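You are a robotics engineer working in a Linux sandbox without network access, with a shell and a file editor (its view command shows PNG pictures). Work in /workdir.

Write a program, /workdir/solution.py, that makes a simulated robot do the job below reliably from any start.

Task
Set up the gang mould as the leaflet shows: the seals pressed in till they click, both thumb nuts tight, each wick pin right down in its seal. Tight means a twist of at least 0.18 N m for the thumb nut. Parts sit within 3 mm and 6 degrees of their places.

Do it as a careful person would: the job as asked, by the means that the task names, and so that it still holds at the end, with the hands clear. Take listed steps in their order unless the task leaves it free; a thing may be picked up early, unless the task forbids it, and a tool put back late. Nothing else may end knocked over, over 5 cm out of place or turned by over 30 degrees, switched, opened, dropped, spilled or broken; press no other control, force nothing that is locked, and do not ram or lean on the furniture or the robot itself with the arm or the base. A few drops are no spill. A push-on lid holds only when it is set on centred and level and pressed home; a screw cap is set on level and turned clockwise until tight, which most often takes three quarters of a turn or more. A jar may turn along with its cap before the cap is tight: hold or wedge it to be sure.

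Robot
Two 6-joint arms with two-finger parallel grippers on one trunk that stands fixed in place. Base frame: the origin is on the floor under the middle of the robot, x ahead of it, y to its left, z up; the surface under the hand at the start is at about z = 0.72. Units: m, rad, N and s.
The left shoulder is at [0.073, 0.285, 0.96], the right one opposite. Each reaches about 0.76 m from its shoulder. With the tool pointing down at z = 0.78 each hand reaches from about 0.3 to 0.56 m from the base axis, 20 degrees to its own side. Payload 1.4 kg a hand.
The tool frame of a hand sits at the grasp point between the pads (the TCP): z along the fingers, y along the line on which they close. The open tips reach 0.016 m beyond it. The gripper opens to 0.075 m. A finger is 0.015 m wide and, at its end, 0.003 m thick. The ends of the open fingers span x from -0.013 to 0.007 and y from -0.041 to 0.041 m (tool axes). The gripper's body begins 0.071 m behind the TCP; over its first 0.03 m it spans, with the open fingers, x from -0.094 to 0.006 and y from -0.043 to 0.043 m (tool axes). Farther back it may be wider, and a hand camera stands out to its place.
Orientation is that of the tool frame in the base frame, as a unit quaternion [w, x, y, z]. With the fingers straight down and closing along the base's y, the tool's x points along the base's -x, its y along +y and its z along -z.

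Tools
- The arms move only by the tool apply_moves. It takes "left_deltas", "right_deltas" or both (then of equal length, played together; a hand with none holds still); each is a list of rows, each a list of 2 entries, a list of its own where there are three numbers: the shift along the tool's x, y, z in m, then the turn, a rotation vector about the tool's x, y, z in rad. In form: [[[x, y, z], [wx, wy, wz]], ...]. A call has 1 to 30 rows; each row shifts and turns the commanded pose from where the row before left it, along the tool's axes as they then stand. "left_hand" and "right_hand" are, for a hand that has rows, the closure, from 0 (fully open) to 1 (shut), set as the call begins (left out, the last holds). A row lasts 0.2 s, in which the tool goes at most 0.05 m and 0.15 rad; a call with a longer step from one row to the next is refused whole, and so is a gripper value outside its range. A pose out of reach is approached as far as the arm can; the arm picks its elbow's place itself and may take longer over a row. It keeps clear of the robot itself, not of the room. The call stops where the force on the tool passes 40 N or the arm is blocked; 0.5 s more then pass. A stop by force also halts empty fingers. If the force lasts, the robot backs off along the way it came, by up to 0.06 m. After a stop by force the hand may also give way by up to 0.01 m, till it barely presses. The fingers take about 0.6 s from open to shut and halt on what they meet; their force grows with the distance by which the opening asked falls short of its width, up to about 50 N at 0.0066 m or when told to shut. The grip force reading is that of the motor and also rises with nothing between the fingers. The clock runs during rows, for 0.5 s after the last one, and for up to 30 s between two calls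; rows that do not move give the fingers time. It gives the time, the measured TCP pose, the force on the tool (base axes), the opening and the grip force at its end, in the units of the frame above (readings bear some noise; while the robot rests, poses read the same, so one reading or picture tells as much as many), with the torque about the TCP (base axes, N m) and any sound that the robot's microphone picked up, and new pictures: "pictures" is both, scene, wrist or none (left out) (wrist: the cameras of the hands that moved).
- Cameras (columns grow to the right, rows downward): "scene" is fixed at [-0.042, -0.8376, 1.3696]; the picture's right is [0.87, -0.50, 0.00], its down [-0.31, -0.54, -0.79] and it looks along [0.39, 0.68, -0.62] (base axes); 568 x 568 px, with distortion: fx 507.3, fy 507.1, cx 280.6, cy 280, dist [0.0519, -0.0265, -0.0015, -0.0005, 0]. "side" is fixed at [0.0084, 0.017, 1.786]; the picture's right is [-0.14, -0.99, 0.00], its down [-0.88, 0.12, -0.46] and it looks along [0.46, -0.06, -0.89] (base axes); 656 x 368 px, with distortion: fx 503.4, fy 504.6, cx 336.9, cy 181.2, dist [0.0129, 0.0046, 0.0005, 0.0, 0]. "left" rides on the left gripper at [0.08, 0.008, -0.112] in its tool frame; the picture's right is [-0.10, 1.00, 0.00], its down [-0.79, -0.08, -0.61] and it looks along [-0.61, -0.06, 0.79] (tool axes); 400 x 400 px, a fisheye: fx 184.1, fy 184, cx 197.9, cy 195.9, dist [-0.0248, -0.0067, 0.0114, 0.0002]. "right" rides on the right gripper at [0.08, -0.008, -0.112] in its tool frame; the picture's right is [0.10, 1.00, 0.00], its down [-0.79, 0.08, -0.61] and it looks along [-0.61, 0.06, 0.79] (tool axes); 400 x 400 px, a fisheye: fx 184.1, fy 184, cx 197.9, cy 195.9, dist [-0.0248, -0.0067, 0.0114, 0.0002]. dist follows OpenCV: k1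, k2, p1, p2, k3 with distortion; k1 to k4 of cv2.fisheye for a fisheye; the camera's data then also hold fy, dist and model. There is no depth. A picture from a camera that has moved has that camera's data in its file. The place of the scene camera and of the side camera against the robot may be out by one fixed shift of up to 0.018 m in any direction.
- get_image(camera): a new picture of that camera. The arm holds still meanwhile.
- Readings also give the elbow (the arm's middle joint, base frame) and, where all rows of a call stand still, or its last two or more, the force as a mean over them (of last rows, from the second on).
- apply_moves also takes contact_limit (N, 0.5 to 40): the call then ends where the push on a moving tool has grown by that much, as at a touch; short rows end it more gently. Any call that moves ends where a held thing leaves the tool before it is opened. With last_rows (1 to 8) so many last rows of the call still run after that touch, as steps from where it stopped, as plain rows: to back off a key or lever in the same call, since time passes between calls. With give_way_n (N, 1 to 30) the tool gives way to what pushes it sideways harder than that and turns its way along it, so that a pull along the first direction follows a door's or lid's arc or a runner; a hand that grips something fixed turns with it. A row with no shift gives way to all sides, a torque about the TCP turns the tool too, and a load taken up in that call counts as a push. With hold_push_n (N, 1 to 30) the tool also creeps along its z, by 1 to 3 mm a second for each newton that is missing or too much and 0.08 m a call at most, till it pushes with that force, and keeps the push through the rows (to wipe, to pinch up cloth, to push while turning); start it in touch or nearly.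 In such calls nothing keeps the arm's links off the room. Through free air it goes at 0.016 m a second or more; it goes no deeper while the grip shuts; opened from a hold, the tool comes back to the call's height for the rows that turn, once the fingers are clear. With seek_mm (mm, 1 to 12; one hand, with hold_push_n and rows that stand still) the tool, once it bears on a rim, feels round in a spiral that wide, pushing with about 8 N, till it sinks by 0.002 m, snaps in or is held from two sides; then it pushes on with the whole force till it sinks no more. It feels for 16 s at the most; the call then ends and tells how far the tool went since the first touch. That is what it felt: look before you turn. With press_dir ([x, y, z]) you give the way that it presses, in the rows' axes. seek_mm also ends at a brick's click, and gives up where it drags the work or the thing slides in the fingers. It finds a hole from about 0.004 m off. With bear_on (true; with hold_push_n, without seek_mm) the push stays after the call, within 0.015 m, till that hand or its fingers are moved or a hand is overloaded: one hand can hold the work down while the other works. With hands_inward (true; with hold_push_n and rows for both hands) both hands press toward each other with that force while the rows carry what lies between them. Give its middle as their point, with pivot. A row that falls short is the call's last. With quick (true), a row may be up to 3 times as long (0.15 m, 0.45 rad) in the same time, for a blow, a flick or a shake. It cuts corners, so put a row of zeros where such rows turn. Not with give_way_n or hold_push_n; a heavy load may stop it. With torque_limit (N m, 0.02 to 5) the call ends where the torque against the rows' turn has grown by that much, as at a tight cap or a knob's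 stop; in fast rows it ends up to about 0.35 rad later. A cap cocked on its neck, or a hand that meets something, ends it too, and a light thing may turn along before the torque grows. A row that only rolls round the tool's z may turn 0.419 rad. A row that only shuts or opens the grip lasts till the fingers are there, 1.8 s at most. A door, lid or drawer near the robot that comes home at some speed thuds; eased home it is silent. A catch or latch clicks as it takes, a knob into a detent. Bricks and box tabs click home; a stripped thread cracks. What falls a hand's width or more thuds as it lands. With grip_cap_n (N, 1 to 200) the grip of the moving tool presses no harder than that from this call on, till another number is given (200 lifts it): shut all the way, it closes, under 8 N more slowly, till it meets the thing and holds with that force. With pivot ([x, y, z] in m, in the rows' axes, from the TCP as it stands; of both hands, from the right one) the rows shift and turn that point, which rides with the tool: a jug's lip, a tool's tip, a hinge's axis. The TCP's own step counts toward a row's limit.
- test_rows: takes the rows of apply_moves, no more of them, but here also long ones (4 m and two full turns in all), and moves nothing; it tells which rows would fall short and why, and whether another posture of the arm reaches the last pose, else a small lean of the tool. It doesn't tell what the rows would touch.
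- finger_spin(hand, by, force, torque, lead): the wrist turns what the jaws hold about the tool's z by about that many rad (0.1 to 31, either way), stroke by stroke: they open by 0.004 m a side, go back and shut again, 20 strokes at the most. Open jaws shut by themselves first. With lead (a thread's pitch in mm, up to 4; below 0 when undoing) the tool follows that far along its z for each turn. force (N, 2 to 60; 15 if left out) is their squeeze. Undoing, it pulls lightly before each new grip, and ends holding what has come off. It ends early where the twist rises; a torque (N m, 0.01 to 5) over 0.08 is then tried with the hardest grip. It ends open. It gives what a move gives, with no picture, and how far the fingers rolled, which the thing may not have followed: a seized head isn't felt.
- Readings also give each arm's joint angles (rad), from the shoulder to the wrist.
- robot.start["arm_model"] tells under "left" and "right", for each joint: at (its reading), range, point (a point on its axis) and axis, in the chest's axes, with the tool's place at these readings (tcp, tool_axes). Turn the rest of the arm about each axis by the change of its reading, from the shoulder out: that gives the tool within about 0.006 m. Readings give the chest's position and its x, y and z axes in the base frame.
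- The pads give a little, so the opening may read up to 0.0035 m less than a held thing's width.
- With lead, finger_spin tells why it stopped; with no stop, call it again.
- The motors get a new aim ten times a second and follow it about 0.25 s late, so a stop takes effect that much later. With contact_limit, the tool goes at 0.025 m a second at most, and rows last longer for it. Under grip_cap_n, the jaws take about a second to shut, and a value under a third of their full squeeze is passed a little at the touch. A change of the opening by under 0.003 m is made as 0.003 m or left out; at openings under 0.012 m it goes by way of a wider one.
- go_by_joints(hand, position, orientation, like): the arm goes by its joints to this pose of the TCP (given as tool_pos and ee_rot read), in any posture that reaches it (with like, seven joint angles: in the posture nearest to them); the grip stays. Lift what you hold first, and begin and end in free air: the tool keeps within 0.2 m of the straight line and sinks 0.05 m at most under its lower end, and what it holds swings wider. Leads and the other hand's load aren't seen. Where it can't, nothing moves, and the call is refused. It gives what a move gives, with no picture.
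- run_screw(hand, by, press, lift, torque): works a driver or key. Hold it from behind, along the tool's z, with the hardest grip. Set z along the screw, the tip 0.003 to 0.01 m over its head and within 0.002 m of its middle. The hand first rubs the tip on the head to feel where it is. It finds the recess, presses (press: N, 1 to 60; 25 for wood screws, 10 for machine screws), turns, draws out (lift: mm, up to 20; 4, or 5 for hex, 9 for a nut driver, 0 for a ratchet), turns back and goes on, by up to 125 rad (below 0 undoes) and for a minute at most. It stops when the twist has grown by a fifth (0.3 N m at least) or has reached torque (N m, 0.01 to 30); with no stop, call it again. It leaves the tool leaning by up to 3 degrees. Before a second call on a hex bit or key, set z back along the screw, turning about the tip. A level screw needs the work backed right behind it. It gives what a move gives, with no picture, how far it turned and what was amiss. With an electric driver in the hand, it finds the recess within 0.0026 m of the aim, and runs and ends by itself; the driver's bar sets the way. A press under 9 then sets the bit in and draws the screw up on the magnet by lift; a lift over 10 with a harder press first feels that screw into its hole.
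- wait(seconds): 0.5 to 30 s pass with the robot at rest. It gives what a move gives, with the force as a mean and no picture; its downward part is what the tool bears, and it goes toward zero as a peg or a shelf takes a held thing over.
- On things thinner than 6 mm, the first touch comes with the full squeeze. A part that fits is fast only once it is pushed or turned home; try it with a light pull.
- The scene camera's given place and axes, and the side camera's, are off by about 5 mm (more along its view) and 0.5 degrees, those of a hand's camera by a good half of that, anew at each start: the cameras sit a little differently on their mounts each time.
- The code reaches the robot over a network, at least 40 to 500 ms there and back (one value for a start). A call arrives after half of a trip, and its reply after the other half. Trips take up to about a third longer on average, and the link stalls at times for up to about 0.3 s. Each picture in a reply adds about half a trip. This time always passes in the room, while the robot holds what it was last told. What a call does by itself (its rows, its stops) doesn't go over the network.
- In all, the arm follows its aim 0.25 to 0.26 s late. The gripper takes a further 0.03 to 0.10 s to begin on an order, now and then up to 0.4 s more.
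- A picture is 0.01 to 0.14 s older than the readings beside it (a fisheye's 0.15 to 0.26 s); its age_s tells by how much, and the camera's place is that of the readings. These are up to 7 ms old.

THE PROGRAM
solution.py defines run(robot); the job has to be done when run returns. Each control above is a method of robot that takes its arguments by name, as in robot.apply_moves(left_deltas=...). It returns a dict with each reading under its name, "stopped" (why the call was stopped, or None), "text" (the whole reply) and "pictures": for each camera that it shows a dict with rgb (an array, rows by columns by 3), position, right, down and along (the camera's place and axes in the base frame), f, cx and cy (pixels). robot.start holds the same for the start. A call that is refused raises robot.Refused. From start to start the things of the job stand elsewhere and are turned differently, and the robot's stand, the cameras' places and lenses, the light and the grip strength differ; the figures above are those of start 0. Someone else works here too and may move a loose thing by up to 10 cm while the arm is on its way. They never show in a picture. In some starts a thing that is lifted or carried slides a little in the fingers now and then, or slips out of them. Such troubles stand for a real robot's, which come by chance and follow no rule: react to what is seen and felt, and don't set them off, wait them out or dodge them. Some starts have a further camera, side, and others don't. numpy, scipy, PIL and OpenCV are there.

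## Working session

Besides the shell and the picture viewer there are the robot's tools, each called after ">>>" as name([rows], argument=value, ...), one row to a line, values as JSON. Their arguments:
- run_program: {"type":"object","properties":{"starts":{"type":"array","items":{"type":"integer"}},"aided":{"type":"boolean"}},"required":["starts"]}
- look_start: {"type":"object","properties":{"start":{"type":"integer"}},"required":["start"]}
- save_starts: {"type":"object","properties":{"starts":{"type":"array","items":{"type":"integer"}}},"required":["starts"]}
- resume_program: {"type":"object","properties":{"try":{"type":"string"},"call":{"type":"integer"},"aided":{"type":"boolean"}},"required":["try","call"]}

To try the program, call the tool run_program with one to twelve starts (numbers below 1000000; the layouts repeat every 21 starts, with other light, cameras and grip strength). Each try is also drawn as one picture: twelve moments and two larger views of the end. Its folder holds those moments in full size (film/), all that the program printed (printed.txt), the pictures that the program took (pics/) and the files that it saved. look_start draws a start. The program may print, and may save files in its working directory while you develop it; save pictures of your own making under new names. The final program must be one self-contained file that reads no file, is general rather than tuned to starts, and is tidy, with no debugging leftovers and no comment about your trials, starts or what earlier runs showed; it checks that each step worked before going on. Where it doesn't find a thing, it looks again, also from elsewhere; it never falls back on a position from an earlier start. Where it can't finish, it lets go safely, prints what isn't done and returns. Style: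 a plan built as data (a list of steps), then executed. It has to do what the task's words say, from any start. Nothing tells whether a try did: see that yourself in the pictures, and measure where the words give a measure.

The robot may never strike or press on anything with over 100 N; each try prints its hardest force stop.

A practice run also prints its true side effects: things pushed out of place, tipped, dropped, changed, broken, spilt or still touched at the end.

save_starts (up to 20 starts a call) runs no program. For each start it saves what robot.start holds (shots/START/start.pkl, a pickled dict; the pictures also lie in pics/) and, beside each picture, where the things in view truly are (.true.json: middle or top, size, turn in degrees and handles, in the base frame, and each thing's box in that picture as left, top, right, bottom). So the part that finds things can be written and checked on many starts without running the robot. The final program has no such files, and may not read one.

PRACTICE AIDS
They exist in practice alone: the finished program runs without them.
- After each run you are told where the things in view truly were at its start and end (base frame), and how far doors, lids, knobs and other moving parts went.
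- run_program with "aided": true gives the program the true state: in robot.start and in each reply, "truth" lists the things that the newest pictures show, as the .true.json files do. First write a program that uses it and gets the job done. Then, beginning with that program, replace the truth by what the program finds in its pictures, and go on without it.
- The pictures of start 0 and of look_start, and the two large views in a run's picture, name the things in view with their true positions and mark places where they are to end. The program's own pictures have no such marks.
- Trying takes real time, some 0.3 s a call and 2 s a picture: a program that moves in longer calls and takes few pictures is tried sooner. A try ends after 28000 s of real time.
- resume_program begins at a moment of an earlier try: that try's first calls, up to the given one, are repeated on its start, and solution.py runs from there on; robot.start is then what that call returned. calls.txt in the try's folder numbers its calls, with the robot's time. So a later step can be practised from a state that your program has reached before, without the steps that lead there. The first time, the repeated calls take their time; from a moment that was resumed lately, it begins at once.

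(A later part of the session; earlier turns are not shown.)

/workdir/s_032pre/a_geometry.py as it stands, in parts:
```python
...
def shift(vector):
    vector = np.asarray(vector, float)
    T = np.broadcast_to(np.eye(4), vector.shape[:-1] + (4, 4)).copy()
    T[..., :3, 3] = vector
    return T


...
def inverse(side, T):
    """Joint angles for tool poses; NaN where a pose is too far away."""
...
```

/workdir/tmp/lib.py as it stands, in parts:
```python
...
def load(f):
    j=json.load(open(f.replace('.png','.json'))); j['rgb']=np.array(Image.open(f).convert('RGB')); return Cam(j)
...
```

>>> run_program(starts=[156,160,161,162,163,164,165,166,167,178,173,175])

```text
start 156: the program ran to its end; ended at 1401 s after 672 calls; force stops 0; side effects: none; picture: runs/032_start156/film.png
truly, at the start (base frame, m): mould tube middle [0.404, 0.394, 0.772], turned 115.0 degrees; centring cap middle [0.636, -0.354, 0.729], turned 35.0 degrees; wick pin middle [0.559, -0.266, 0.797], turned -90.0 degrees; mould tube middle [0.335, 0.217, 0.772], turned -16.0 degrees; centring cap middle [0.486, -0.396, 0.729], turned -82.0 degrees; wick pin middle [0.559, -0.312, 0.797], turned -90.0 degrees; mould tube middle [0.5, 0.3, 0.772], turned -168.0 degrees; centring cap middle [0.263, -0.065, 0.729], turned -88.0 degrees; wick pin middle [0.56, -0.357, 0.797], turned -90.0 degrees; mould tube middle [0.689, 0.257, 0.772], turned 151.0 degrees; centring cap middle [0.402, -0.477, 0.729], turned 43.0 degrees; wick pin middle [0.561, -0.404, 0.797], turned -90.0 degrees; clamp plate middle [0.34, -0.035, 0.736], turned -90.0 degrees; tip seal middle [0.266, 0.09, 0.729], turned -69.0 degrees; tip seal middle [0.306, 0.341, 0.729], turned 119.0 degrees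; tip seal middle [0.468, 0.211, 0.729], turned -86.0 degrees
truly, at the end (base frame, m): mould tube middle [0.474, -0.062, 0.792], turned 56.0 degrees; centring cap middle [0.476, -0.115, 0.846], turned 121.0 degrees; wick pin middle [0.473, 0.045, 0.808], turned -51.0 degrees; mould tube middle [0.475, -0.116, 0.792], turned -55.0 degrees; centring cap middle [0.475, -0.062, 0.846], turned 70.0 degrees; wick pin middle [0.474, -0.009, 0.808], turned -60.0 degrees; mould tube middle [0.475, -0.008, 0.792], turned 134.0 degrees; centring cap middle [0.473, 0.045, 0.846], turned -57.0 degrees; wick pin middle [0.475, -0.062, 0.808], turned -50.0 degrees; mould tube middle [0.474, 0.046, 0.792], turned 92.0 degrees; centring cap middle [0.474, -0.009, 0.846], turned 116.0 degrees; wick pin middle [0.475, -0.116, 0.808], turned -60.0 degrees; clamp plate middle [0.474, -0.036, 0.82], turned -90.0 degrees; tip seal middle [0.475, -0.116, 0.741], turned -85.0 degrees; tip seal middle [0.475, -0.062, 0.741], turned 21.0 degrees; tip seal middle [0.475, -0.008, 0.741], turned -94.0 degrees
The mould is set up.

start 160: the program ran to its end; ended at 1522 s after 712 calls; force stops 0; side effects: none; picture: runs/032_start160/film.png
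truly, at the start (base frame, m): mould tube middle [0.511, 0.379, 0.772], turned 105.0 degrees; centring cap middle [0.354, -0.362, 0.729], turned -85.0 degrees; wick pin middle [0.609, -0.216, 0.797], turned -90.0 degrees; mould tube middle [0.344, 0.39, 0.772], turned 64.0 degrees; centring cap middle [0.312, -0.142, 0.729], turned -107.0 degrees; wick pin middle [0.609, -0.262, 0.797], turned -90.0 degrees; mould tube middle [0.508, 0.456, 0.772], turned 83.0 degrees; centring cap middle [0.656, -0.439, 0.729], turned -62.0 degrees; wick pin middle [0.61, -0.307, 0.797], turned -90.0 degrees; mould tube middle [0.586, 0.289, 0.772], turned 105.0 degrees; centring cap middle [0.546, -0.318, 0.729], turned 61.0 degrees; wick pin middle [0.611, -0.354, 0.797], turned -90.0 degrees; clamp plate middle [0.39, 0.015, 0.736], turned -90.0 degrees; tip seal middle [0.379, 0.289, 0.729], turned -107.0 degrees; tip seal middle [0.31, 0.231, 0.729], turned 170.0 degrees; tip seal middle [0.488, 0.242, 0.729], turned -53.0 degrees
truly, at the end (base frame, m): mould tube middle [0.525, -0.012, 0.792], turned 36.0 degrees; centring cap middle [0.526, 0.043, 0.846], turned 16.0 degrees; wick pin middle [0.525, 0.097, 0.808], turned -61.0 degrees; mould tube middle [0.525, 0.097, 0.792], turned -10.0 degrees; centring cap middle [0.525, 0.097, 0.846], turned -89.0 degrees; wick pin middle [0.525, 0.043, 0.808], turned -71.0 degrees; mould tube middle [0.525, 0.042, 0.792], turned 15.0 degrees; centring cap middle [0.524, -0.066, 0.846], turned -8.0 degrees; wick pin middle [0.524, -0.066, 0.808], turned -82.0 degrees; mould tube middle [0.524, -0.065, 0.792], turned 65.0 degrees; centring cap middle [0.526, -0.011, 0.846], turned 93.0 degrees; wick pin middle [0.525, -0.011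, 0.808], turned -32.0 degrees; clamp plate middle [0.524, 0.015, 0.82], turned -90.0 degrees; tip seal middle [0.525, -0.012, 0.741], turned -156.0 degrees; tip seal middle [0.525, 0.042, 0.741], turned -160.0 degrees; tip seal middle [0.525, -0.066, 0.741], turned -114.0 degrees
Could not yet set cap 2 on its tube: the cap is not where it was.
The mould is set up.

start 161: the program ran to its end; ended at 1756 s after 884 calls; force stops 0; side effects: none; picture: runs/032_start161/film.png
truly, at the start (base frame, m): mould tube middle [0.715, 0.287, 0.772], turned -177.0 degrees; centring cap middle [0.453, -0.224, 0.729], turned -115.0 degrees; wick pin middle [0.609, -0.216, 0.797], turned -90.0 degrees; mould tube middle [0.531, 0.415, 0.772], turned -49.0 degrees; centring cap middle [0.369, -0.256, 0.729], turned -126.0 degrees; wick pin middle [0.609, -0.262, 0.797], turned -90.0 degrees; mould tube middle [0.59, 0.248, 0.772], turned 101.0 degrees; centring cap middle [0.305, 0.005, 0.729], turned -145.0 degrees; wick pin middle [0.61, -0.307, 0.797], turned -90.0 degrees; mould tube middle [0.541, 0.341, 0.772], turned -178.0 degrees; centring cap middle [0.706, -0.286, 0.729], turned 140.0 degrees; wick pin middle [0.611, -0.354, 0.797], turned -90.0 degrees; clamp plate middle [0.39, 0.015, 0.736], turned -90.0 degrees; tip seal middle [0.38, 0.25, 0.729], turned -82.0 degrees; tip seal middle [0.401, 0.416, 0.729], turned 170.0 degrees; tip seal middle [0.464, 0.231, 0.729], turned -62.0 degrees
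truly, at the end (base frame, m): mould tube middle [0.524, 0.096, 0.792], turned 152.0 degrees; centring cap middle [0.523, 0.042, 0.846], turned -73.0 degrees; wick pin middle [0.524, -0.066, 0.808], turned -70.0 degrees; mould tube middle [0.524, -0.066, 0.792], turned -98.0 degrees; centring cap middle [0.524, -0.013, 0.846], turned -101.0 degrees; wick pin middle [0.524, -0.013, 0.808], turned -57.0 degrees; mould tube middle [0.524, 0.042, 0.792], turned 52.0 degrees; centring cap middle [0.524, 0.095, 0.846], turned -63.0 degrees; wick pin middle [0.523, 0.041, 0.808], turned -60.0 degrees; mould tube middle [0.524, -0.012, 0.792], turned 142.0 degrees; centring cap middle [0.524, -0.066, 0.846], turned -147.0 degrees; wick pin middle [0.524, 0.096, 0.808], turned -59.0 degrees; clamp plate middle [0.524, 0.015, 0.82], turned -90.0 degrees; tip seal middle [0.525, 0.042, 0.741], turned -103.0 degrees; tip seal middle [0.525, -0.012, 0.741], turned 120.0 degrees; tip seal middle [0.525, 0.096, 0.741], turned -83.0 degrees
Could not yet push wick pin 1 down into its seal: the pin does not go down into its seal.
Could not yet push wick pin 1 down into its seal: the cap is not where it was.
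Could not yet push wick pin 1 down into its seal: the cap is not at its place.
Could not yet push wick pin 1 down into its seal: no cap is in sight.
Could not yet push wick pin 1 down into its seal: no cap is in sight.
The mould is set up.

start 162: the program ran to its end; ended at 1330 s after 638 calls; force stops 0; side effects: none; picture: runs/032_start162/film.png
truly, at the start (base frame, m): mould tube middle [0.565, 0.242, 0.772], turned 1.0 degrees; centring cap middle [0.348, -0.251, 0.729], turned 6.0 degrees; wick pin middle [0.609, -0.266, 0.797], turned -90.0 degrees; mould tube middle [0.537, 0.335, 0.772], turned 179.0 degrees; centring cap middle [0.366, -0.406, 0.729], turned -6.0 degrees; wick pin middle [0.609, -0.312, 0.797], turned -90.0 degrees; mould tube middle [0.45, 0.42, 0.772], turned 128.0 degrees; centring cap middle [0.319, -0.107, 0.729], turned -173.0 degrees; wick pin middle [0.61, -0.357, 0.797], turned -90.0 degrees; mould tube middle [0.61, 0.326, 0.772], turned 47.0 degrees; centring cap middle [0.452, -0.328, 0.729], turned 87.0 degrees; wick pin middle [0.611, -0.404, 0.797], turned -90.0 degrees; clamp plate middle [0.39, -0.035, 0.736], turned -90.0 degrees; tip seal middle [0.317, 0.161, 0.729], turned -77.0 degrees; tip seal middle [0.33, 0.283, 0.729], turned -3.0 degrees; tip seal middle [0.537, 0.17, 0.729], turned -25.0 degrees
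truly, at the end (base frame, m): mould tube middle [0.525, -0.008, 0.792], turned -41.0 degrees; centring cap middle [0.524, -0.117, 0.846], turned 35.0 degrees; wick pin middle [0.524, 0.046, 0.808], turned -51.0 degrees; mould tube middle [0.524, -0.062, 0.792], turned 136.0 degrees; centring cap middle [0.525, -0.062, 0.846], turned 71.0 degrees; wick pin middle [0.524, -0.008, 0.808], turned -62.0 degrees; mould tube middle [0.525, -0.116, 0.792], turned 65.0 degrees; centring cap middle [0.524, 0.046, 0.846], turned -135.0 degrees; wick pin middle [0.524, -0.063, 0.808], turned -51.0 degrees; mould tube middle [0.525, 0.046, 0.792], turned -6.0 degrees; centring cap middle [0.524, -0.008, 0.846], turned 145.0 degrees; wick pin middle [0.524, -0.117, 0.808], turned -61.0 degrees; clamp plate middle [0.525, -0.035, 0.82], turned -90.0 degrees; tip seal middle [0.525, -0.116, 0.741], turned -78.0 degrees; tip seal middle [0.525, -0.008, 0.741], turned 14.0 degrees; tip seal middle [0.525, 0.046, 0.741], turned -76.0 degrees
The mould is set up.

start 163: the program ran to its end; ended at 1692 s after 862 calls; force stops 0; side effects: none; picture: runs/032_start163/film.png
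truly, at the start (base frame, m): mould tube middle [0.511, 0.43, 0.772], turned 109.0 degrees; centring cap middle [0.313, -0.326, 0.729], turned -28.0 degrees; wick pin middle [0.509, -0.216, 0.797], turned -90.0 degrees; mould tube middle [0.388, 0.427, 0.772], turned 107.0 degrees; centring cap middle [0.281, -0.221, 0.729], turned 87.0 degrees; wick pin middle [0.509, -0.262, 0.797], turned -90.0 degrees; mould tube middle [0.586, 0.359, 0.772], turned -175.0 degrees; centring cap middle [0.546, -0.454, 0.729], turned 54.0 degrees; wick pin middle [0.51, -0.307, 0.797], turned -90.0 degrees; mould tube middle [0.443, 0.281, 0.772], turned 1.0 degrees; centring cap middle [0.687, -0.262, 0.729], turned -27.0 degrees; wick pin middle [0.511, -0.354, 0.797], turned -90.0 degrees; clamp plate middle [0.29, 0.015, 0.736], turned -90.0 degrees; tip seal middle [0.279, 0.231, 0.729], turned -150.0 degrees; tip seal middle [0.231, 0.345, 0.729], turned -123.0 degrees; tip seal middle [0.394, 0.213, 0.729], turned -91.0 degrees
truly, at the end (base frame, m): mould tube middle [0.425, -0.012, 0.792], turned 16.0 degrees; centring cap middle [0.424, -0.013, 0.846], turned 76.0 degrees; wick pin middle [0.424, -0.067, 0.808], turned -70.0 degrees; mould tube middle [0.425, -0.066, 0.792], turned 40.0 degrees; centring cap middle [0.424, 0.095, 0.846], turned 143.0 degrees; wick pin middle [0.424, -0.013, 0.808], turned -53.0 degrees; mould tube middle [0.425, 0.096, 0.792], turned 113.0 degrees; centring cap middle [0.424, 0.041, 0.846], turned 122.0 degrees; wick pin middle [0.424, 0.041, 0.808], turned -52.0 degrees; mould tube middle [0.425, 0.041, 0.792], turned -58.0 degrees; centring cap middle [0.424, -0.067, 0.846], turned -20.0 degrees; wick pin middle [0.424, 0.095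, 0.808], turned -42.0 degrees; clamp plate middle [0.425, 0.015, 0.82], turned -90.0 degrees; tip seal middle [0.425, 0.042, 0.741], turned -84.0 degrees; tip seal middle [0.425, 0.096, 0.741], turned -28.0 degrees; tip seal middle [0.425, -0.012, 0.741], turned -141.0 degrees
Could not yet press seal 4 in till it clicks: the seal does not go into its place.
Could not yet press seal 4 in till it clicks: the seal does not go into its place.
Could not yet stand tube 2 on its seal: the left arm stopped: stopped in row 4 (left hand): the held thing left the tool; the commanded pose is now the measured one.
The mould is set up.

start 164: the program ran to its end; ended at 1389 s after 654 calls; force stops 0; side effects: none; picture: runs/032_start164/film.png
truly, at the start (base frame, m): mould tube middle [0.538, 0.187, 0.772], turned -33.0 degrees; centring cap middle [0.401, -0.24, 0.729], turned 159.0 degrees; wick pin middle [0.609, -0.266, 0.797], turned -90.0 degrees; mould tube middle [0.464, 0.36, 0.772], turned 112.0 degrees; centring cap middle [0.342, -0.451, 0.729], turned -94.0 degrees; wick pin middle [0.609, -0.312, 0.797], turned -90.0 degrees; mould tube middle [0.663, 0.26, 0.772], turned -6.0 degrees; centring cap middle [0.718, -0.297, 0.729], turned -77.0 degrees; wick pin middle [0.61, -0.357, 0.797], turned -90.0 degrees; mould tube middle [0.546, 0.281, 0.772], turned -4.0 degrees; centring cap middle [0.557, -0.465, 0.729], turned -77.0 degrees; wick pin middle [0.611, -0.404, 0.797], turned -90.0 degrees; clamp plate middle [0.39, -0.035, 0.736], turned -90.0 degrees; tip seal middle [0.327, 0.217, 0.729], turned 119.0 degrees; tip seal middle [0.337, 0.322, 0.729], turned -108.0 degrees; tip seal middle [0.425, 0.184, 0.729], turned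 -92.0 degrees
truly, at the end (base frame, m): mould tube middle [0.525, -0.008, 0.792], turned -63.0 degrees; centring cap middle [0.525, 0.046, 0.846], turned 167.0 degrees; wick pin middle [0.525, 0.046, 0.808], turned -52.0 degrees; mould tube middle [0.525, -0.116, 0.792], turned 61.0 degrees; centring cap middle [0.524, -0.008, 0.846], turned 7.0 degrees; wick pin middle [0.524, -0.008, 0.808], turned -60.0 degrees; mould tube middle [0.525, 0.045, 0.792], turned -55.0 degrees; centring cap middle [0.524, -0.117, 0.846], turned -4.0 degrees; wick pin middle [0.524, -0.063, 0.808], turned -49.0 degrees; mould tube middle [0.524, -0.062, 0.792], turned -44.0 degrees; centring cap middle [0.524, -0.063, 0.846], turned 6.0 degrees; wick pin middle [0.524, -0.117, 0.808], turned -59.0 degrees; clamp plate middle [0.524, -0.036, 0.82], turned -90.0 degrees; tip seal middle [0.525, -0.008, 0.741], turned 137.0 degrees; tip seal middle [0.525, 0.046, 0.741], turned 150.0 degrees; tip seal middle [0.525, -0.116, 0.741], turned -133.0 degrees
The mould is set up.

start 165: the program ran to its end; ended at 1198 s after 605 calls; force stops 0; side effects: none; picture: runs/032_start165/film.png
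truly, at the start (base frame, m): mould tube middle [0.518, 0.136, 0.772], turned -96.0 degrees; centring cap middle [0.29, -0.345, 0.729], turned -64.0 degrees; wick pin middle [0.559, -0.316, 0.797], turned -90.0 degrees; mould tube middle [0.502, 0.264, 0.772], turned -109.0 degrees; centring cap middle [0.473, -0.474, 0.729], turned 54.0 degrees; wick pin middle [0.559, -0.362, 0.797], turned -90.0 degrees; mould tube middle [0.467, 0.346, 0.772], turned 3.0 degrees; centring cap middle [0.658, -0.426, 0.729], turned 15.0 degrees; wick pin middle [0.56, -0.407, 0.797], turned -90.0 degrees; mould tube middle [0.676, 0.211, 0.772], turned 68.0 degrees; centring cap middle [0.284, -0.485, 0.729], turned 56.0 degrees; wick pin middle [0.561, -0.454, 0.797], turned -90.0 degrees; clamp plate middle [0.34, -0.085, 0.736], turned -90.0 degrees; tip seal middle [0.295, 0.133, 0.729], turned -106.0 degrees; tip seal middle [0.399, 0.275, 0.729], turned 102.0 degrees; tip seal middle [0.41, 0.135, 0.729], turned -90.0 degrees
truly, at the end (base frame, m): mould tube middle [0.474, -0.166, 0.792], turned -137.0 degrees; centring cap middle [0.474, -0.112, 0.846], turned 64.0 degrees; wick pin middle [0.474, -0.004, 0.808], turned -42.0 degrees; mould tube middle [0.474, -0.058, 0.792], turned -159.0 degrees; centring cap middle [0.473, -0.058, 0.846], turned 171.0 degrees; wick pin middle [0.473, -0.058, 0.808], turned -51.0 degrees; mould tube middle [0.475, -0.112, 0.792], turned -59.0 degrees; centring cap middle [0.473, -0.166, 0.846], turned 36.0 degrees; wick pin middle [0.474, -0.113, 0.808], turned -62.0 degrees; mould tube middle [0.475, -0.004, 0.792], turned 17.0 degrees; centring cap middle [0.474, -0.004, 0.846], turned 158.0 degrees; wick pin middle [0.473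, -0.167, 0.808], turned -52.0 degrees; clamp plate middle [0.474, -0.085, 0.82], turned -90.0 degrees; tip seal middle [0.475, -0.166, 0.741], turned -168.0 degrees; tip seal middle [0.475, -0.058, 0.741], turned 82.0 degrees; tip seal middle [0.475, -0.004, 0.741], turned -121.0 degrees
The mould is set up.

start 166: the program ran to its end; ended at 1147 s after 493 calls; force stops 0; side effects: gm guide1 is still touched; picture: runs/032_start166/film.png
truly, at the start (base frame, m): mould tube middle [0.297, 0.158, 0.772], turned 76.0 degrees; centring cap middle [0.646, -0.4, 0.729], turned 166.0 degrees; wick pin middle [0.559, -0.366, 0.797], turned -90.0 degrees; mould tube middle [0.509, 0.103, 0.772], turned -60.0 degrees; centring cap middle [0.26, -0.309, 0.729], turned 61.0 degrees; wick pin middle [0.559, -0.412, 0.797], turned -90.0 degrees; mould tube middle [0.617, 0.15, 0.772], turned 51.0 degrees; centring cap middle [0.474, -0.487, 0.729], turned 137.0 degrees; wick pin middle [0.56, -0.457, 0.797], turned -90.0 degrees; mould tube middle [0.444, 0.26, 0.772], turned 129.0 degrees; centring cap middle [0.301, -0.557, 0.729], turned 24.0 degrees; wick pin middle [0.561, -0.504, 0.797], turned -90.0 degrees; clamp plate middle [0.34, -0.135, 0.736], turned -90.0 degrees; tip seal middle [0.267, 0.045, 0.729], turned -85.0 degrees; tip seal middle [0.354, 0.259, 0.729], turned 106.0 degrees; tip seal middle [0.381, 0.09, 0.729], turned -109.0 degrees
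truly, at the end (base frame, m): mould tube middle [0.475, -0.216, 0.792], turned 26.0 degrees; centring cap middle [0.644, -0.402, 0.73], turned 165.0 degrees; wick pin middle [0.559, -0.366, 0.797], turned -90.0 degrees; mould tube middle [0.475, -0.162, 0.792], turned -40.0 degrees; centring cap middle [0.474, -0.162, 0.846], turned -39.0 degrees; wick pin middle [0.559, -0.412, 0.797], turned -90.0 degrees; mould tube middle [0.475, -0.054, 0.792], turned 20.0 degrees; centring cap middle [0.474, -0.108, 0.846], turned -63.0 degrees; wick pin middle [0.56, -0.457, 0.797], turned -90.0 degrees; mould tube middle [0.475, -0.108, 0.792], turned 89.0 degrees; centring cap middle [0.474, -0.054, 0.846], turned 105.0 degrees; wick pin middle [0.561, -0.504, 0.797], turned -90.0 degrees; clamp plate middle [0.474, -0.135, 0.82], turned -90.0 degrees; tip seal middle [0.475, -0.162, 0.741], turned -137.0 degrees; tip seal middle [0.475, -0.108, 0.741], turned 124.0 degrees; tip seal middle [0.475, -0.216, 0.741], turned -106.0 degrees
  r = _umath_linalg.det(a, signature=signature)
~~^^^^^^^^^^^^^^^^^^^^^^^^^^^^^^^^^^^^^^^^^^^^^^^^^^^
  File "solution.py", line 60, in six_of
    return np.concatenate([T[..., :3, 3], Rotation.from_matrix(T[..., :3, :3]).as_rotvec()], -1)
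                                          ~~~~~~~~~~~~~~~~~~~~^^^^^^^^^^^^^^^^
  File "scipy/spatial/transform/_rotation.pyx", line 1159, in scipy.spatial.transform._rotation.Rotation.from_matrix
    u, s, vh = gufunc(a, signature=signature)
               ~~~~~~^^^^^^^^^^^^^^^^^^^^^^^^
    raise LinAlgError("SVD did not converge")
numpy.linalg.LinAlgError: SVD did not converge

start 167: the program ran to its end; ended at 1377 s after 693 calls; force stops 0; side effects: none; picture: runs/032_start167/film.png
truly, at the start (base frame, m): mould tube middle [0.24, -0.085, 0.772], turned 70.0 degrees; centring cap middle [0.31, -0.465, 0.729], turned 177.0 degrees; wick pin middle [0.559, -0.366, 0.797], turned -90.0 degrees; mould tube middle [0.402, 0.295, 0.772], turned -47.0 degrees; centring cap middle [0.391, -0.507, 0.729], turned -120.0 degrees; wick pin middle [0.559, -0.412, 0.797], turned -90.0 degrees; mould tube middle [0.494, 0.078, 0.772], turned 58.0 degrees; centring cap middle [0.325, -0.347, 0.729], turned -16.0 degrees; wick pin middle [0.56, -0.457, 0.797], turned -90.0 degrees; mould tube middle [0.463, 0.156, 0.772], turned 92.0 degrees; centring cap middle [0.504, -0.568, 0.729], turned 93.0 degrees; wick pin middle [0.561, -0.504, 0.797], turned -90.0 degrees; clamp plate middle [0.34, -0.135, 0.736], turned -90.0 degrees; tip seal middle [0.325, 0.107, 0.729], turned 0.0 degrees; tip seal middle [0.33, 0.277, 0.729], turned -114.0 degrees; tip seal middle [0.397, 0.094, 0.729], turned -78.0 degrees
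truly, at the end (base frame, m): mould tube middle [0.474, -0.216, 0.792], turned 59.0 degrees; centring cap middle [0.474, -0.108, 0.846], turned -162.0 degrees; wick pin middle [0.474, -0.055, 0.808], turned -51.0 degrees; mould tube middle [0.475, -0.054, 0.792], turned -96.0 degrees; centring cap middle [0.474, -0.054, 0.846], turned -49.0 degrees; wick pin middle [0.474, -0.108, 0.808], turned -50.0 degrees; mould tube middle [0.474, -0.162, 0.792], turned 68.0 degrees; centring cap middle [0.475, -0.162, 0.846], turned -22.0 degrees; wick pin middle [0.475, -0.162, 0.808], turned -50.0 degrees; mould tube middle [0.474, -0.108, 0.792], turned 60.0 degrees; centring cap middle [0.475, -0.216, 0.846], turned 95.0 degrees; clamp plate middle [0.474, -0.136, 0.82], turned -90.0 degrees; tip seal middle [0.475, -0.216, 0.741], turned 33.0 degrees; tip seal middle [0.475, -0.054, 0.741], turned -149.0 degrees; tip seal middle [0.475, -0.162, 0.741], turned -119.0 degrees; tip seal middle [0.475, -0.108, 0.741], turned -143.0 degrees
Could not yet press seal 4 in till it clicks: the seal does not go into its place.
The mould is set up.

start 178: the program ran to its end; ended at 1535 s after 683 calls; force stops 0; side effects: none; picture: runs/032_start178/film.png
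truly, at the start (base frame, m): mould tube middle [0.354, -0.032, 0.772], turned 93.0 degrees; centring cap middle [0.465, -0.401, 0.729], turned 177.0 degrees; wick pin middle [0.659, -0.316, 0.797], turned -90.0 degrees; mould tube middle [0.529, 0.338, 0.772], turned 36.0 degrees; centring cap middle [0.354, -0.102, 0.729], turned -27.0 degrees; wick pin middle [0.659, -0.362, 0.797], turned -90.0 degrees; mould tube middle [0.647, 0.321, 0.772], turned -2.0 degrees; centring cap middle [0.466, -0.313, 0.729], turned 128.0 degrees; wick pin middle [0.66, -0.407, 0.797], turned -90.0 degrees; mould tube middle [0.637, 0.155, 0.772], turned -143.0 degrees; centring cap middle [0.446, -0.518, 0.729], turned -41.0 degrees; wick pin middle [0.661, -0.454, 0.797], turned -90.0 degrees; clamp plate middle [0.44, -0.085, 0.736], turned -90.0 degrees; tip seal middle [0.406, 0.118, 0.729], turned -67.0 degrees; tip seal middle [0.386, 0.276, 0.729], turned -130.0 degrees; tip seal middle [0.507, 0.154, 0.729], turned -84.0 degrees
truly, at the end (base frame, m): mould tube middle [0.575, -0.166, 0.792], turned 62.0 degrees; centring cap middle [0.574, -0.059, 0.846], turned -124.0 degrees; wick pin middle [0.574, -0.005, 0.808], turned -61.0 degrees; mould tube middle [0.574, -0.112, 0.792], turned -13.0 degrees; centring cap middle [0.574, -0.167, 0.846], turned -18.0 degrees; wick pin middle [0.574, -0.059, 0.808], turned -61.0 degrees; mould tube middle [0.574, -0.059, 0.792], turned -41.0 degrees; centring cap middle [0.575, -0.112, 0.846], turned 179.0 degrees; wick pin middle [0.575, -0.112, 0.808], turned -61.0 degrees; mould tube middle [0.575, -0.005, 0.792], turned -175.0 degrees; centring cap middle [0.574, -0.005, 0.846], turned 19.0 degrees; wick pin middle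 [0.574, -0.167, 0.808], turned -60.0 degrees; clamp plate middle [0.575, -0.085, 0.82], turned -90.0 degrees; tip seal middle [0.575, -0.166, 0.741], turned -45.0 degrees; tip seal middle [0.575, -0.004, 0.741], turned -93.0 degrees; tip seal middle [0.575, -0.112, 0.741], turned -92.0 degrees
The mould is set up.

start 173: the program ran to its end; ended at 1490 s after 699 calls; force stops 0; side effects: none; picture: runs/032_start173/film.png
truly, at the start (base frame, m): mould tube middle [0.313, 0.32, 0.772], turned -6.0 degrees; centring cap middle [0.209, 0.007, 0.729], turned -64.0 degrees; wick pin middle [0.509, -0.216, 0.797], turned -90.0 degrees; mould tube middle [0.62, 0.327, 0.772], turned 43.0 degrees; centring cap middle [0.392, -0.415, 0.729], turned -99.0 degrees; wick pin middle [0.509, -0.262, 0.797], turned -90.0 degrees; mould tube middle [0.541, 0.254, 0.772], turned 22.0 degrees; centring cap middle [0.586, -0.296, 0.729], turned -82.0 degrees; wick pin middle [0.51, -0.307, 0.797], turned -90.0 degrees; mould tube middle [0.49, 0.366, 0.772], turned 179.0 degrees; centring cap middle [0.251, -0.407, 0.729], turned 135.0 degrees; wick pin middle [0.511, -0.354, 0.797], turned -90.0 degrees; clamp plate middle [0.29, 0.015, 0.736], turned -90.0 degrees; tip seal middle [0.274, 0.225, 0.729], turned -71.0 degrees; tip seal middle [0.282, 0.388, 0.729], turned -28.0 degrees; tip seal middle [0.47, 0.222, 0.729], turned 122.0 degrees
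truly, at the end (base frame, m): mould tube middle [0.425, -0.012, 0.792], turned -85.0 degrees; centring cap middle [0.424, -0.066, 0.846], turned -161.0 degrees; wick pin middle [0.424, 0.042, 0.808], turned -61.0 degrees; mould tube middle [0.424, 0.096, 0.792], turned -15.0 degrees; centring cap middle [0.424, 0.097, 0.846], turned -29.0 degrees; wick pin middle [0.424, -0.066, 0.808], turned -61.0 degrees; mould tube middle [0.424, 0.042, 0.792], turned -36.0 degrees; centring cap middle [0.425, -0.012, 0.846], turned 49.0 degrees; wick pin middle [0.425, -0.012, 0.808], turned -51.0 degrees; mould tube middle [0.424, -0.066, 0.792], turned 121.0 degrees; centring cap middle [0.424, 0.042, 0.846], turned 158.0 degrees; wick pin middle [0.425, 0.097, 0.808], turned -31.0 degrees; clamp plate middle [0.424, 0.015, 0.82], turned -90.0 degrees; tip seal middle [0.425, -0.066, 0.741], turned 48.0 degrees; tip seal middle [0.425, 0.042, 0.741], turned -146.0 degrees; tip seal middle [0.425, -0.012, 0.741], turned -45.0 degrees
Could not yet press seal 1 in till it clicks: the left arm stopped: left hand out of reach, approached as far as the arm can.
The mould is set up.

start 175: the program ran to its end; ended at 1409 s after 670 calls; force stops 0; side effects: none; picture: runs/032_start175/film.png
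truly, at the start (base frame, m): mould tube middle [0.338, 0.165, 0.772], turned -9.0 degrees; centring cap middle [0.693, -0.425, 0.729], turned -2.0 degrees; wick pin middle [0.559, -0.366, 0.797], turned -90.0 degrees; mould tube middle [0.515, 0.102, 0.772], turned 178.0 degrees; centring cap middle [0.29, -0.46, 0.729], turned -66.0 degrees; wick pin middle [0.559, -0.412, 0.797], turned -90.0 degrees; mould tube middle [0.512, 0.204, 0.772], turned 42.0 degrees; centring cap middle [0.403, -0.399, 0.729], turned 177.0 degrees; wick pin middle [0.56, -0.457, 0.797], turned -90.0 degrees; mould tube middle [0.734, 0.166, 0.772], turned 91.0 degrees; centring cap middle [0.441, -0.541, 0.729], turned 176.0 degrees; wick pin middle [0.561, -0.504, 0.797], turned -90.0 degrees; clamp plate middle [0.34, -0.135, 0.736], turned -90.0 degrees; tip seal middle [0.295, 0.098, 0.729], turned -22.0 degrees; tip seal middle [0.399, 0.318, 0.729], turned -179.0 degrees; tip seal middle [0.416, 0.116, 0.729], turned -78.0 degrees
truly, at the end (base frame, m): mould tube middle [0.475, -0.216, 0.792], turned -58.0 degrees; centring cap middle [0.475, -0.216, 0.846], turned 89.0 degrees; wick pin middle [0.474, -0.055, 0.808], turned -51.0 degrees; mould tube middle [0.474, -0.162, 0.792], turned -164.0 degrees; centring cap middle [0.475, -0.162, 0.846], turned 63.0 degrees; wick pin middle [0.474, -0.108, 0.808], turned -61.0 degrees; mould tube middle [0.474, -0.108, 0.792], turned -2.0 degrees; centring cap middle [0.473, -0.055, 0.846], turned -134.0 degrees; wick pin middle [0.475, -0.162, 0.808], turned -52.0 degrees; mould tube middle [0.475, -0.055, 0.792], turned 76.0 degrees; centring cap middle [0.474, -0.109, 0.846], turned -76.0 degrees; wick pin middle [0.475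, -0.216, 0.808], turned -62.0 degrees; clamp plate middle [0.475, -0.135, 0.82], turned -90.0 degrees; tip seal middle [0.475, -0.216, 0.741], turned 56.0 degrees; tip seal middle [0.475, -0.108, 0.741], turned 138.0 degrees; tip seal middle [0.475, -0.162, 0.741], turned -117.0 degrees
The mould is set up.
```

```bash
cd /workdir && tail -50 runs/032_start166/notes.txt | cut -c1-230
```

```text
   look 477 (238, 0.83, [-1.4, -0.1, -0.1])
   hold 40 0.82 [-0.6, 0.0, 1.0, 2.1, 2.5, -0.0] 44.8 tip [0.8, -0.1, 7.4]
   over [-0.1, 0.2, 0.3] [-5.1, 0.8, 1.1]
   at [-0.9, -1.4, -8.3] [10.2, 3.2] [-7.2, -0.8, 0.7] 44.8 need -4.0
   at [-0.6, -0.0, -0.7] [6.4, -1.8] [2.5, 0.1, 1.1] 44.8 need 3.0
   let go 17.0 [7.5, 7.8, 8.2, 8.6, 7.7, 6.3]
   look 486 (275, 0.91, [0.9, -0.6, -0.5])
  seen cap 56 [0.86, 0.58] [-0.3, -0.5, -0.1, 14.0, 4.2, -0.0]
== ck 486 t 1129.0 set_cap
move cap right [3.46, 25.0, -40.0, 49.96] [643.8, -401.3, 720.0] True
   look 488 None
   locate cap 57 0.88 [1.3, -0.6, -1.4]
   look 490 None
   locate cap 56 0.8 [4.3, -1.2, 0.7]
   settle 1 [nan, nan, nan]
   gripped 44.6 16.1
Traceback (most recent call last):
  File "solution.py", line 2278, in run
    try: main(rec)
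         ~~~~^^^^^
  File "solution.py", line 2216, in run
    perform(job, todo[0])
    ~~~~~~~^^^^^^^^^^^^^^
  File "solution.py", line 2203, in perform
    return step.action(job, *step.arguments)
           ~~~~~~~~~~~^^^^^^^^^^^^^^^^^^^^^^
  File "solution.py", line 2033, in set_cap
    return self.put(CAPS, y, insert)
           ~~~~~~~~^^^^^^^^^^^^^^^^^
  File "solution.py", line 1916, in put
    arm, goal = self.fetch(kind, seat)
                ~~~~~~~~~~^^^^^^^^^^^^
  File "solution.py", line 1841, in fetch
    self.pick(move.arm, move.part, move.hold, move.yaw)
    ~~~~~~~~~^^^^^^^^^^^^^^^^^^^^^^^^^^^^^^^^^^^^^^^^^^
  File "solution.py", line 1725, in pick
    arm.part, arm.hold = part, hold @ shift(six_of(inv(arm.tool() @ hold) @ part.pose @ turn(2, yaw))[:3])
                                            ~~~~~~^^^^^^^^^^^^^^^^^^^^^^^^^^^^^^^^^^^^^^^^^^^^^^^^^^^
  File "solution.py", line 60, in six_of
    return np.concatenate([T[..., :3, 3], Rotation.from_matrix(T[..., :3, :3]).as_rotvec()], -1)
                                          ~~~~~~~~~~~~~~~~~~~~^^^^^^^^^^^^^^^^
  File "scipy/spatial/transform/_rotation.pyx", line 1159, in scipy.spatial.transform._rotation.Rotation.from_matrix
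numpy.linalg.LinAlgError: SVD did not converge

real 1745 sim 1146.4 calls 493 cpu 60
```

```bash
cd /workdir && for s in 156 160 161 162 163 164 165 166 167 178 173 175; do echo $s $(grep -c "torque grew" runs/032_start$s/notes.txt) $(grep "seen nut" runs/032_start$s/notes.txt | cut -c1-60 | tr '\n' ' '); done; grep -n "TROUBLE\|== ck\|^move" runs/032_start163/notes.txt | head -30
```

```text
156 4 seen nut 67 [0.72, 0.51] [0.5, 0.6, 6.4, 6.5, -10.4, -0.0] seen nut 66 [0.65, 0.48] [0.0, -0.1, 0.4, 4.9, -8.3, -0.0] seen nut 75 [0.77, 0.49] [-0.2, -0.7, 7.8, -1.1, 4.7, -0.0 seen nut 66 [0.79, 0.43] [0.1, 0.0, 0.7, 8.0, -17.5, 0.0]
160 4 seen nut 66 [0.67, 0.52] [0.1, -0.1, 7.1, 2.6, 1.1, 0.0] seen nut 67 [0.43, 0.5] [0.6, -0.1, -0.1, 9.9, -15.6, -0.0 seen nut 67 [0.64, 0.54] [-0.4, -0.5, 7.0, -8.3, -1.8, 0.0 seen nut 67 [0.75, 0.42] [-0.3, -0.6, 0.4, 3.3, -2.6, 0.0]
161 4 seen nut 67 [0.69, 0.61] [-0.1, 0.1, 7.1, 1.7, 0.9, 0.0] seen nut 67 [0.54, 0.56] [0.6, 0.1, -0.5, 16.9, 3.9, 0.0] seen nut 71 [0.61, 0.65] [-0.6, 1.3, 8.0, 8.0, 7.1, -0.0] seen nut 66 [0.62, 0.52] [0.1, -0.5, 0.6, -1.4, 2.6, -0.0]
162 4 seen nut 66 [0.74, 0.44] [-0.2, -0.2, 8.1, -28.0, -4.7, -0 seen nut 67 [0.58, 0.51] [-0.1, -0.5, 0.4, 8.0, -1.1, -0.0 seen nut 77 [0.66, 0.47] [0.3, 0.1, 7.4, 5.0, -6.5, 0.0] seen nut 67 [0.6, 0.44] [-0.0, -0.1, 0.1, 9.7, -4.3, 0.0]
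163 4 seen nut 66 [0.67, 0.54] [-0.2, 0.8, 6.7, 1.7, -12.6, -0.0 seen nut 67 [0.73, 0.47] [-0.5, -0.7, 0.7, 7.5, 2.3, 0.0] seen nut 75 [0.69, 0.48] [-0.6, -0.5, 7.5, -13.5, -0.5, 0. seen nut 66 [0.77, 0.35] [-0.7, 0.6, 0.1, 15.3, -15.8, 0.0
164 4 seen nut 71 [0.58, 0.56] [-1.1, 0.0, 7.9, -6.5, 9.4, -0.0] seen nut 67 [0.45, 0.51] [0.3, -0.2, 0.6, -5.4, -3.8, -0.0 seen nut 77 [0.84, 0.48] [-0.0, 0.6, 7.4, 9.1, 0.5, -0.0] seen nut 67 [0.63, 0.47] [-0.4, 0.3, 0.4, 0.4, -2.1, 0.0]
165 4 seen nut 66 [0.64, 0.52] [1.0, 0.6, 6.6, 12.9, -10.9, 0.0] seen nut 66 [0.68, 0.43] [0.7, 0.1, 0.1, 14.4, -3.3, -0.0] seen nut 73 [0.7, 0.47] [-0.5, -0.5, 7.6, -4.3, -5.5, -0.0 seen nut 67 [0.69, 0.4] [-0.8, -0.5, 0.8, 5.5, 3.3, 0.0]
166 4 seen nut 67 [0.75, 0.38] [0.8, 0.5, 6.3, -1.1, -14.7, -0.0 seen nut 66 [0.68, 0.32] [0.4, 0.0, 0.3, 23.1, -2.5, -0.0] seen nut 71 [0.76, 0.4] [-0.9, -0.8, 8.7, -1.3, -5.3, -0.0 seen nut 67 [0.63, 0.47] [-0.6, -0.3, 0.7, 5.6, -3.8, -0.0
167 4 seen nut 67 [0.73, 0.64] [1.0, 0.6, 6.7, 4.5, -13.7, -0.0] seen nut 66 [0.7, 0.54] [0.2, -0.4, 0.8, 13.7, 0.7, 0.0] seen nut 66 [0.7, 0.62] [-0.2, 0.2, 7.8, -23.0, 8.7, -0.0] seen nut 67 [0.69, 0.47] [-1.4, 0.2, 0.9, 1.1, -7.8, -0.0]
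178 4 seen nut 70 [0.67, 0.67] [-0.8, -0.1, 7.8, -6.1, 10.1, -0. seen nut 67 [0.51, 0.63] [0.1, -0.5, 0.4, -5.3, -6.0, -0.0 seen nut 76 [0.8, 0.56] [1.0, 0.5, 6.9, 3.3, -0.1, 0.0] seen nut 67 [0.63, 0.59] [-1.0, 0.2, 0.3, 0.1, 0.8, 0.0]
173 4 seen nut 66 [0.7, 0.5] [-0.3, -0.4, 8.3, -1.8, 1.8, 0.0] seen nut 66 [0.74, 0.45] [0.5, -0.3, 0.3, 11.2, 1.4, 0.0] seen nut 75 [0.72, 0.44] [0.1, -0.7, 7.7, 1.4, 3.9, 0.0] seen nut 66 [0.73, 0.35] [0.0, 0.4, 0.6, 7.9, -18.5, 0.0]
175 4 seen nut 66 [0.71, 0.5] [0.9, 0.4, 6.2, 2.1, -2.9, -0.0] seen nut 66 [0.73, 0.47] [0.4, -0.5, 1.0, 18.0, 1.7, 0.0] seen nut 66 [0.71, 0.51] [1.0, 0.3, 8.0, 11.0, 16.7, -0.0] seen nut 67 [0.58, 0.42] [0.2, 0.1, 0.4, 15.1, 8.4, 0.0]
19:== ck 36 t 54.2 survey
20:== ck 36 t 54.2 bring_out
21:move seal left [0.54, 0.0, -60.0, 57.96] [284.6, 240.6, 720.0] True
45:== ck 60 t 109.9 press_seal
46:move seal left [0.75, 10.0, 50.0, -32.04] [447.0, 352.0, 720.0] True
70:== ck 85 t 152.5 press_seal
71:move seal left [0.92, 0.0, -60.0, -12.04] [239.0, 356.3, 720.0] True
93:== ck 109 t 192.2 press_seal
94:move seal left [1.72, 35.0, -30.0, 57.96] [398.6, 217.7, 720.0] True
172:TROUBLE 203 press seal 4 in till it clicks the seal does not go into its place
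246:TROUBLE 288 press seal 4 in till it clicks the seal does not go into its place
255:move seal left [1.86, 0.0, -130.0, -52.04] [400.1, 220.0, 719.9] True
284:== ck 334 t 631.5 press_seal
285:move tube left [0.43, 20.0, 20.0, -42.04] [400.3, 431.0, 720.0] True
305:== ck 360 t 679.1 stand_tube
306:move tube left [0.25, 10.0, 0.0, -72.04] [449.6, 283.1, 720.0] True
316:TROUBLE 372 stand tube 2 on its seal the left arm stopped: stopped in row 4 (left hand): the held thing left the tool; the commanded pose is now the measured one
346:move tube left [0.26, 10.0, 20.0, -72.04] [522.7, 430.5, 720.0] True
366:== ck 435 t 807.8 stand_tube
367:move tube left [0.15, 5.0, -30.0, -82.04] [452.5, 286.4, 720.0] True
384:== ck 457 t 847.0 stand_tube
385:move tube left [0.47, 20.0, 10.0, -62.04] [594.3, 356.9, 720.0] True
402:== ck 479 t 886.5 stand_tube
403:move plate left [0.28, 10.0, 0.0, -2.04] [288.0, 24.0, 732.0] True
427:== ck 509 t 936.5 lay_plate
428:move nut right [0.19, 5.0, -20.0, 27.96] [347.8, -201.3, 720.0] True
475:== ck 588 t 1134.8 fasten_nut
476:move nut right [1.43, 35.0, -10.0, 47.96] [440.1, -222.4, 720.0] True
523:== ck 665 t 1333.4 fasten_nut
524:move cap left [0.8, 25.0, -70.0, -32.04] [271.1, -209.9, 720.0] True
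```

```bash
cd /workdir && python - <<'E'
import pickle,numpy as np
exec(open('s/a_geometry.py').read())
L=pickle.load(open('runs/032_start166/log.pkl','rb'))
for i in range(487,len(L)):
    r=L[i][2]; w,x,y,z=r['right_ee_rot']; T=shift(r['right_tool_pos']); T[:3,:3]=Rotation.from_quat([x,y,z,w]).as_matrix()
    print(i,len(L[i][1].get('right_deltas',[])),r['right_tool_pos'],r['right_joint angles'],np.round(inverse('right',T),3),r['right_wrist_force'],r['stopped'])
print(L[-1][2]['text'])
print(L[0][2]['arm_model']['right'])
E
sed -n 94,130p runs/032_start163/notes.txt | cut -c1-200
```

```text
487 14 [0.6366, -0.3909, 0.794] [-0.133, 1.196, 0.0, 0.728, 0.78, 1.777, 0.492] [-0.133  1.195  0.729  0.779 -0.206 -0.491] [6.0, -0.1, 0.9] None
488 1 [0.6364, -0.3906, 0.7935] [-0.133, 1.196, 0.0, 0.728, 0.78, 1.777, 0.492] [-0.132  1.193  0.733  0.776 -0.206 -0.491] [0.1, 0.4, 1.7] None
489 5 [0.6462, -0.401, 0.748] [-0.147, 1.389, 0.0, 0.517, 0.81, 1.775, 0.48] [-0.148  1.393  0.509  0.815 -0.203 -0.479] [-12.6, 1.6, 0.9] None
490 1 [0.6486, -0.4016, 0.7485] [-0.148, 1.412, 0.0, 0.469, 0.829, 1.775, 0.478] [-0.147  1.41   0.474  0.827 -0.206 -0.478] [-4.1, 0.3, 0.4] None
491 1 [0.6522, -0.4028, 0.7491] [-0.148, 1.482, 0.0, 0.326, 0.901, 1.775, 0.478] [-0.149  1.488  0.313  0.908 -0.203 -0.477] [-5.1, 0.0, 0.7] None
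492 7 [0.653, -0.4035, 0.7495] [-0.15, 1.511, 0.0, 0.264, 0.932, 1.775, 0.475] [-0.15     nan    nan    nan -0.204 -0.477] [0.4, 1.3, -2.5] None
493 3 [0.6516, -0.4041, 0.7476] [-0.152, 1.511, 0.0, 0.271, 0.93, 1.773, 0.476] [-0.152    nan    nan    nan -0.202 -0.475] [0.1, 0.3, -0.1] None
clock: 1146.4
left_tool_pos: [0.2693, 0.3602, 0.9803]
left_ee_rot: [-0.001, -0.003, 1.0, 0.002]
left_wrist_force: [0.2, 0.5, -0.3]
left_mean force: [0.16, -0.01, 0.11]
left_moment: [0.0, -0.01, 0.01]
left_gripper_width: 0.0412
left_grasp_force: 0.1
left_joint angles: [-0.232, -0.044, 0.0, 1.868, 1.319, 1.574, -0.227]
left_elbow: [0.068, 0.3019, 1.2239]
right_tool_pos: [0.6516, -0.4041, 0.7476]
right_ee_rot: [0.225, 0.32, 0.918, -0.063]
right_wrist_force: [0.1, 0.3, -0.1]
right_mean force: [-0.26, 0.04, 0.0]
right_moment: [-0.02, -0.03, 0.02]
right_gripper_width: 0.0446
right_grasp_force: 16.1
right_joint angles: [-0.152, 1.511, 0.0, 0.271, 0.93, 1.773, 0.476]
right_elbow: [0.3402, -0.3429, 0.9761]
right joints allow a turn about the tool's z of: [0.175, 0.0]
chest position: [0.0001, 0.0001, 0.9602]
chest axes: [[1.0, 0.0, 0.0], [0.0, 1.0, 0.0], [0.0, 0.0, 1.0]]
{'at': [-0.08063, 0.19007, 0.0, 1.65283, 1.29661, 1.56451, -0.08692], 'range': [[-2.58309, 3.01942], [-1.53589, 2.05949], [0.0, 0.0], [0.03491, 3.05433], [-1.53589, 1.53589], [0.03491, 3.10669], [-2.05949, 2.05949]], 'point': [[0.06, -0.3, -0.0409], [0.0799, -0.3016, 0.0], [0.0799, -0.3016, 0.0], [0.1296, -0.3056, 0.2592], [0.3809, -0.3259, 0.2512], [0.4205, -0.3291, 0.1773], [0.3812, -0.3257, 0.1419]], 'axis': [[0.0, 0.0, 1.0], [0.0805, 0.9968, 0.0], [0.0, 0.0, 0.0], [0.0805, 0.9968, 0.0], [0.0805, 0.9968, 0.0], [-0.9968, 0.0805, -0.002], [0.0025, 0.0061, -1.0]], 'slides': [False, False, False, False, False, False, False], 'tcp':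 [0.3375, -0.3252, 0.0108], 'tool_axes': [[-1.0, -0.0064, -0.0026], [-0.0064, 1.0, 0.0061], [0.0025, 0.0061, -1.0]]}
move seal left [1.72, 35.0, -30.0, 57.96] [398.6, 217.7, 720.0] True
   look 111 (293, 0.86, [5.1, -2.6, -1.0])
   locate seal 61 0.82 [3.4, -3.0, -1.8]
   look 113 (299, 0.83, [0.2, 1.7, 0.2])
   locate seal 62 0.84 [-1.4, 0.7, 1.5]
   settle 2 [0.1, 0.5, -0.7]
   gripped 30.2 3.5
   press 10 0.0 53.5 177.0 [-0.51, 0.18, 1.0]
   look 122 (336, 0.85, [-0.9, -1.3, 0.0])
   hold 47 0.85 [0.6, -0.1, -0.9, 0.8, -4.4, -0.5] 28.8 tip [0.0, 0.0, 15.0]
   look 125 (135, 0.92, [-1.9, -0.2, -1.0])
   hold 45 0.82 [-0.1, -0.1, 0.4, 0.0, 8.8, -0.1] 29.4 tip [1.1, 0.1, 14.6]
   over [-0.2, 0.7, -1.5] [4.3, -0.5, -1.7]
   at [0.4, 1.5, -2.1] [0.3, -4.9] [2.0, -2.6, 3.4] 29.4 need -1.6
   press 18 0.0 60.1 156.4 [-0.28, -0.05, 1.0]
   at [-2.1, 0.1, -2.0] [9.5, 3.3] [1.6, -0.1, 16.8] 29.4 need 0
   press 22 0.0 73.2 191.1 [-0.28, -0.05, 1.0]
   at [-2.1, 0.6, -2.7] [11.2, 1.3] [0.7, -1.3, 19.7] 29.4 need 0
   press 26 0.2 79.1 187.0 [-0.28, -0.05, 1.0]
   at [-2.0, 0.8, -3.6] [12.1, 2.4] [-2.1, 1.0, 24.4] 29.4 need 0
   press 30 0.4 83.4 173.1 [-0.28, -0.05, 1.0]
   at [-0.4, 2.3, -4.0] [10.2, 0.7] [-3.6, 2.1, 27.6] 29.4 need 0
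   press 33 0.6 84.2 147.9 [-0.28, -0.05, 1.0]
   at [0.2, 2.8, -4.9] [8.5, -0.2] [-4.5, 0.4, 28.1] 29.4 need 0
   look 136 (141, 0.94, [0.7, -0.3, 0.6])
   hold 45 0.84 [-1.1, -0.0, 0.6, -0.6, 100.6, 0.5] 29.4 tip [0.8, 0.2, 14.9]
   over [-1.2, 0.6, -1.4] [4.1, 4.3, 2.5]
   over [-0.4, -0.1, -0.4] [-0.4, 1.7, 3.7]
   at [-0.6, 0.3, -0.8] [4.1, -1.7] [-1.2, 0.8, 2.4] 29.4 need -1.6
   over [-1.8, 0.8, -0.7] [8.4, 0.3, -2.6]
   over [-1.0, -0.8, 1.4] [-2.6, 4.9, -4.8]
   over [0.3, -0.8, 1.1] [-1.0, 3.0, 0.5]
   at [-0.6, -0.2, -0.2] [1.9, -1.4] [2.4, -2.5, 1.4] 29.4 need -1.6
   look 147 (145, 0.87, [0.2, 1.0, -0.7])
   hold 45 0.76 [0.3, -0.0, -0.2, 0.3, 2.9, -0.3] 29.4 tip [-0.5, 0.2, 14.6]
   over [0.2, -1.0, -0.0] [0.2, 2.6, -3.2]
   at [-0.4, 1.7, -1.3] [4.0, 1.3] [-0.9, 1.3, 2.1] 29.4 need -1.6
```

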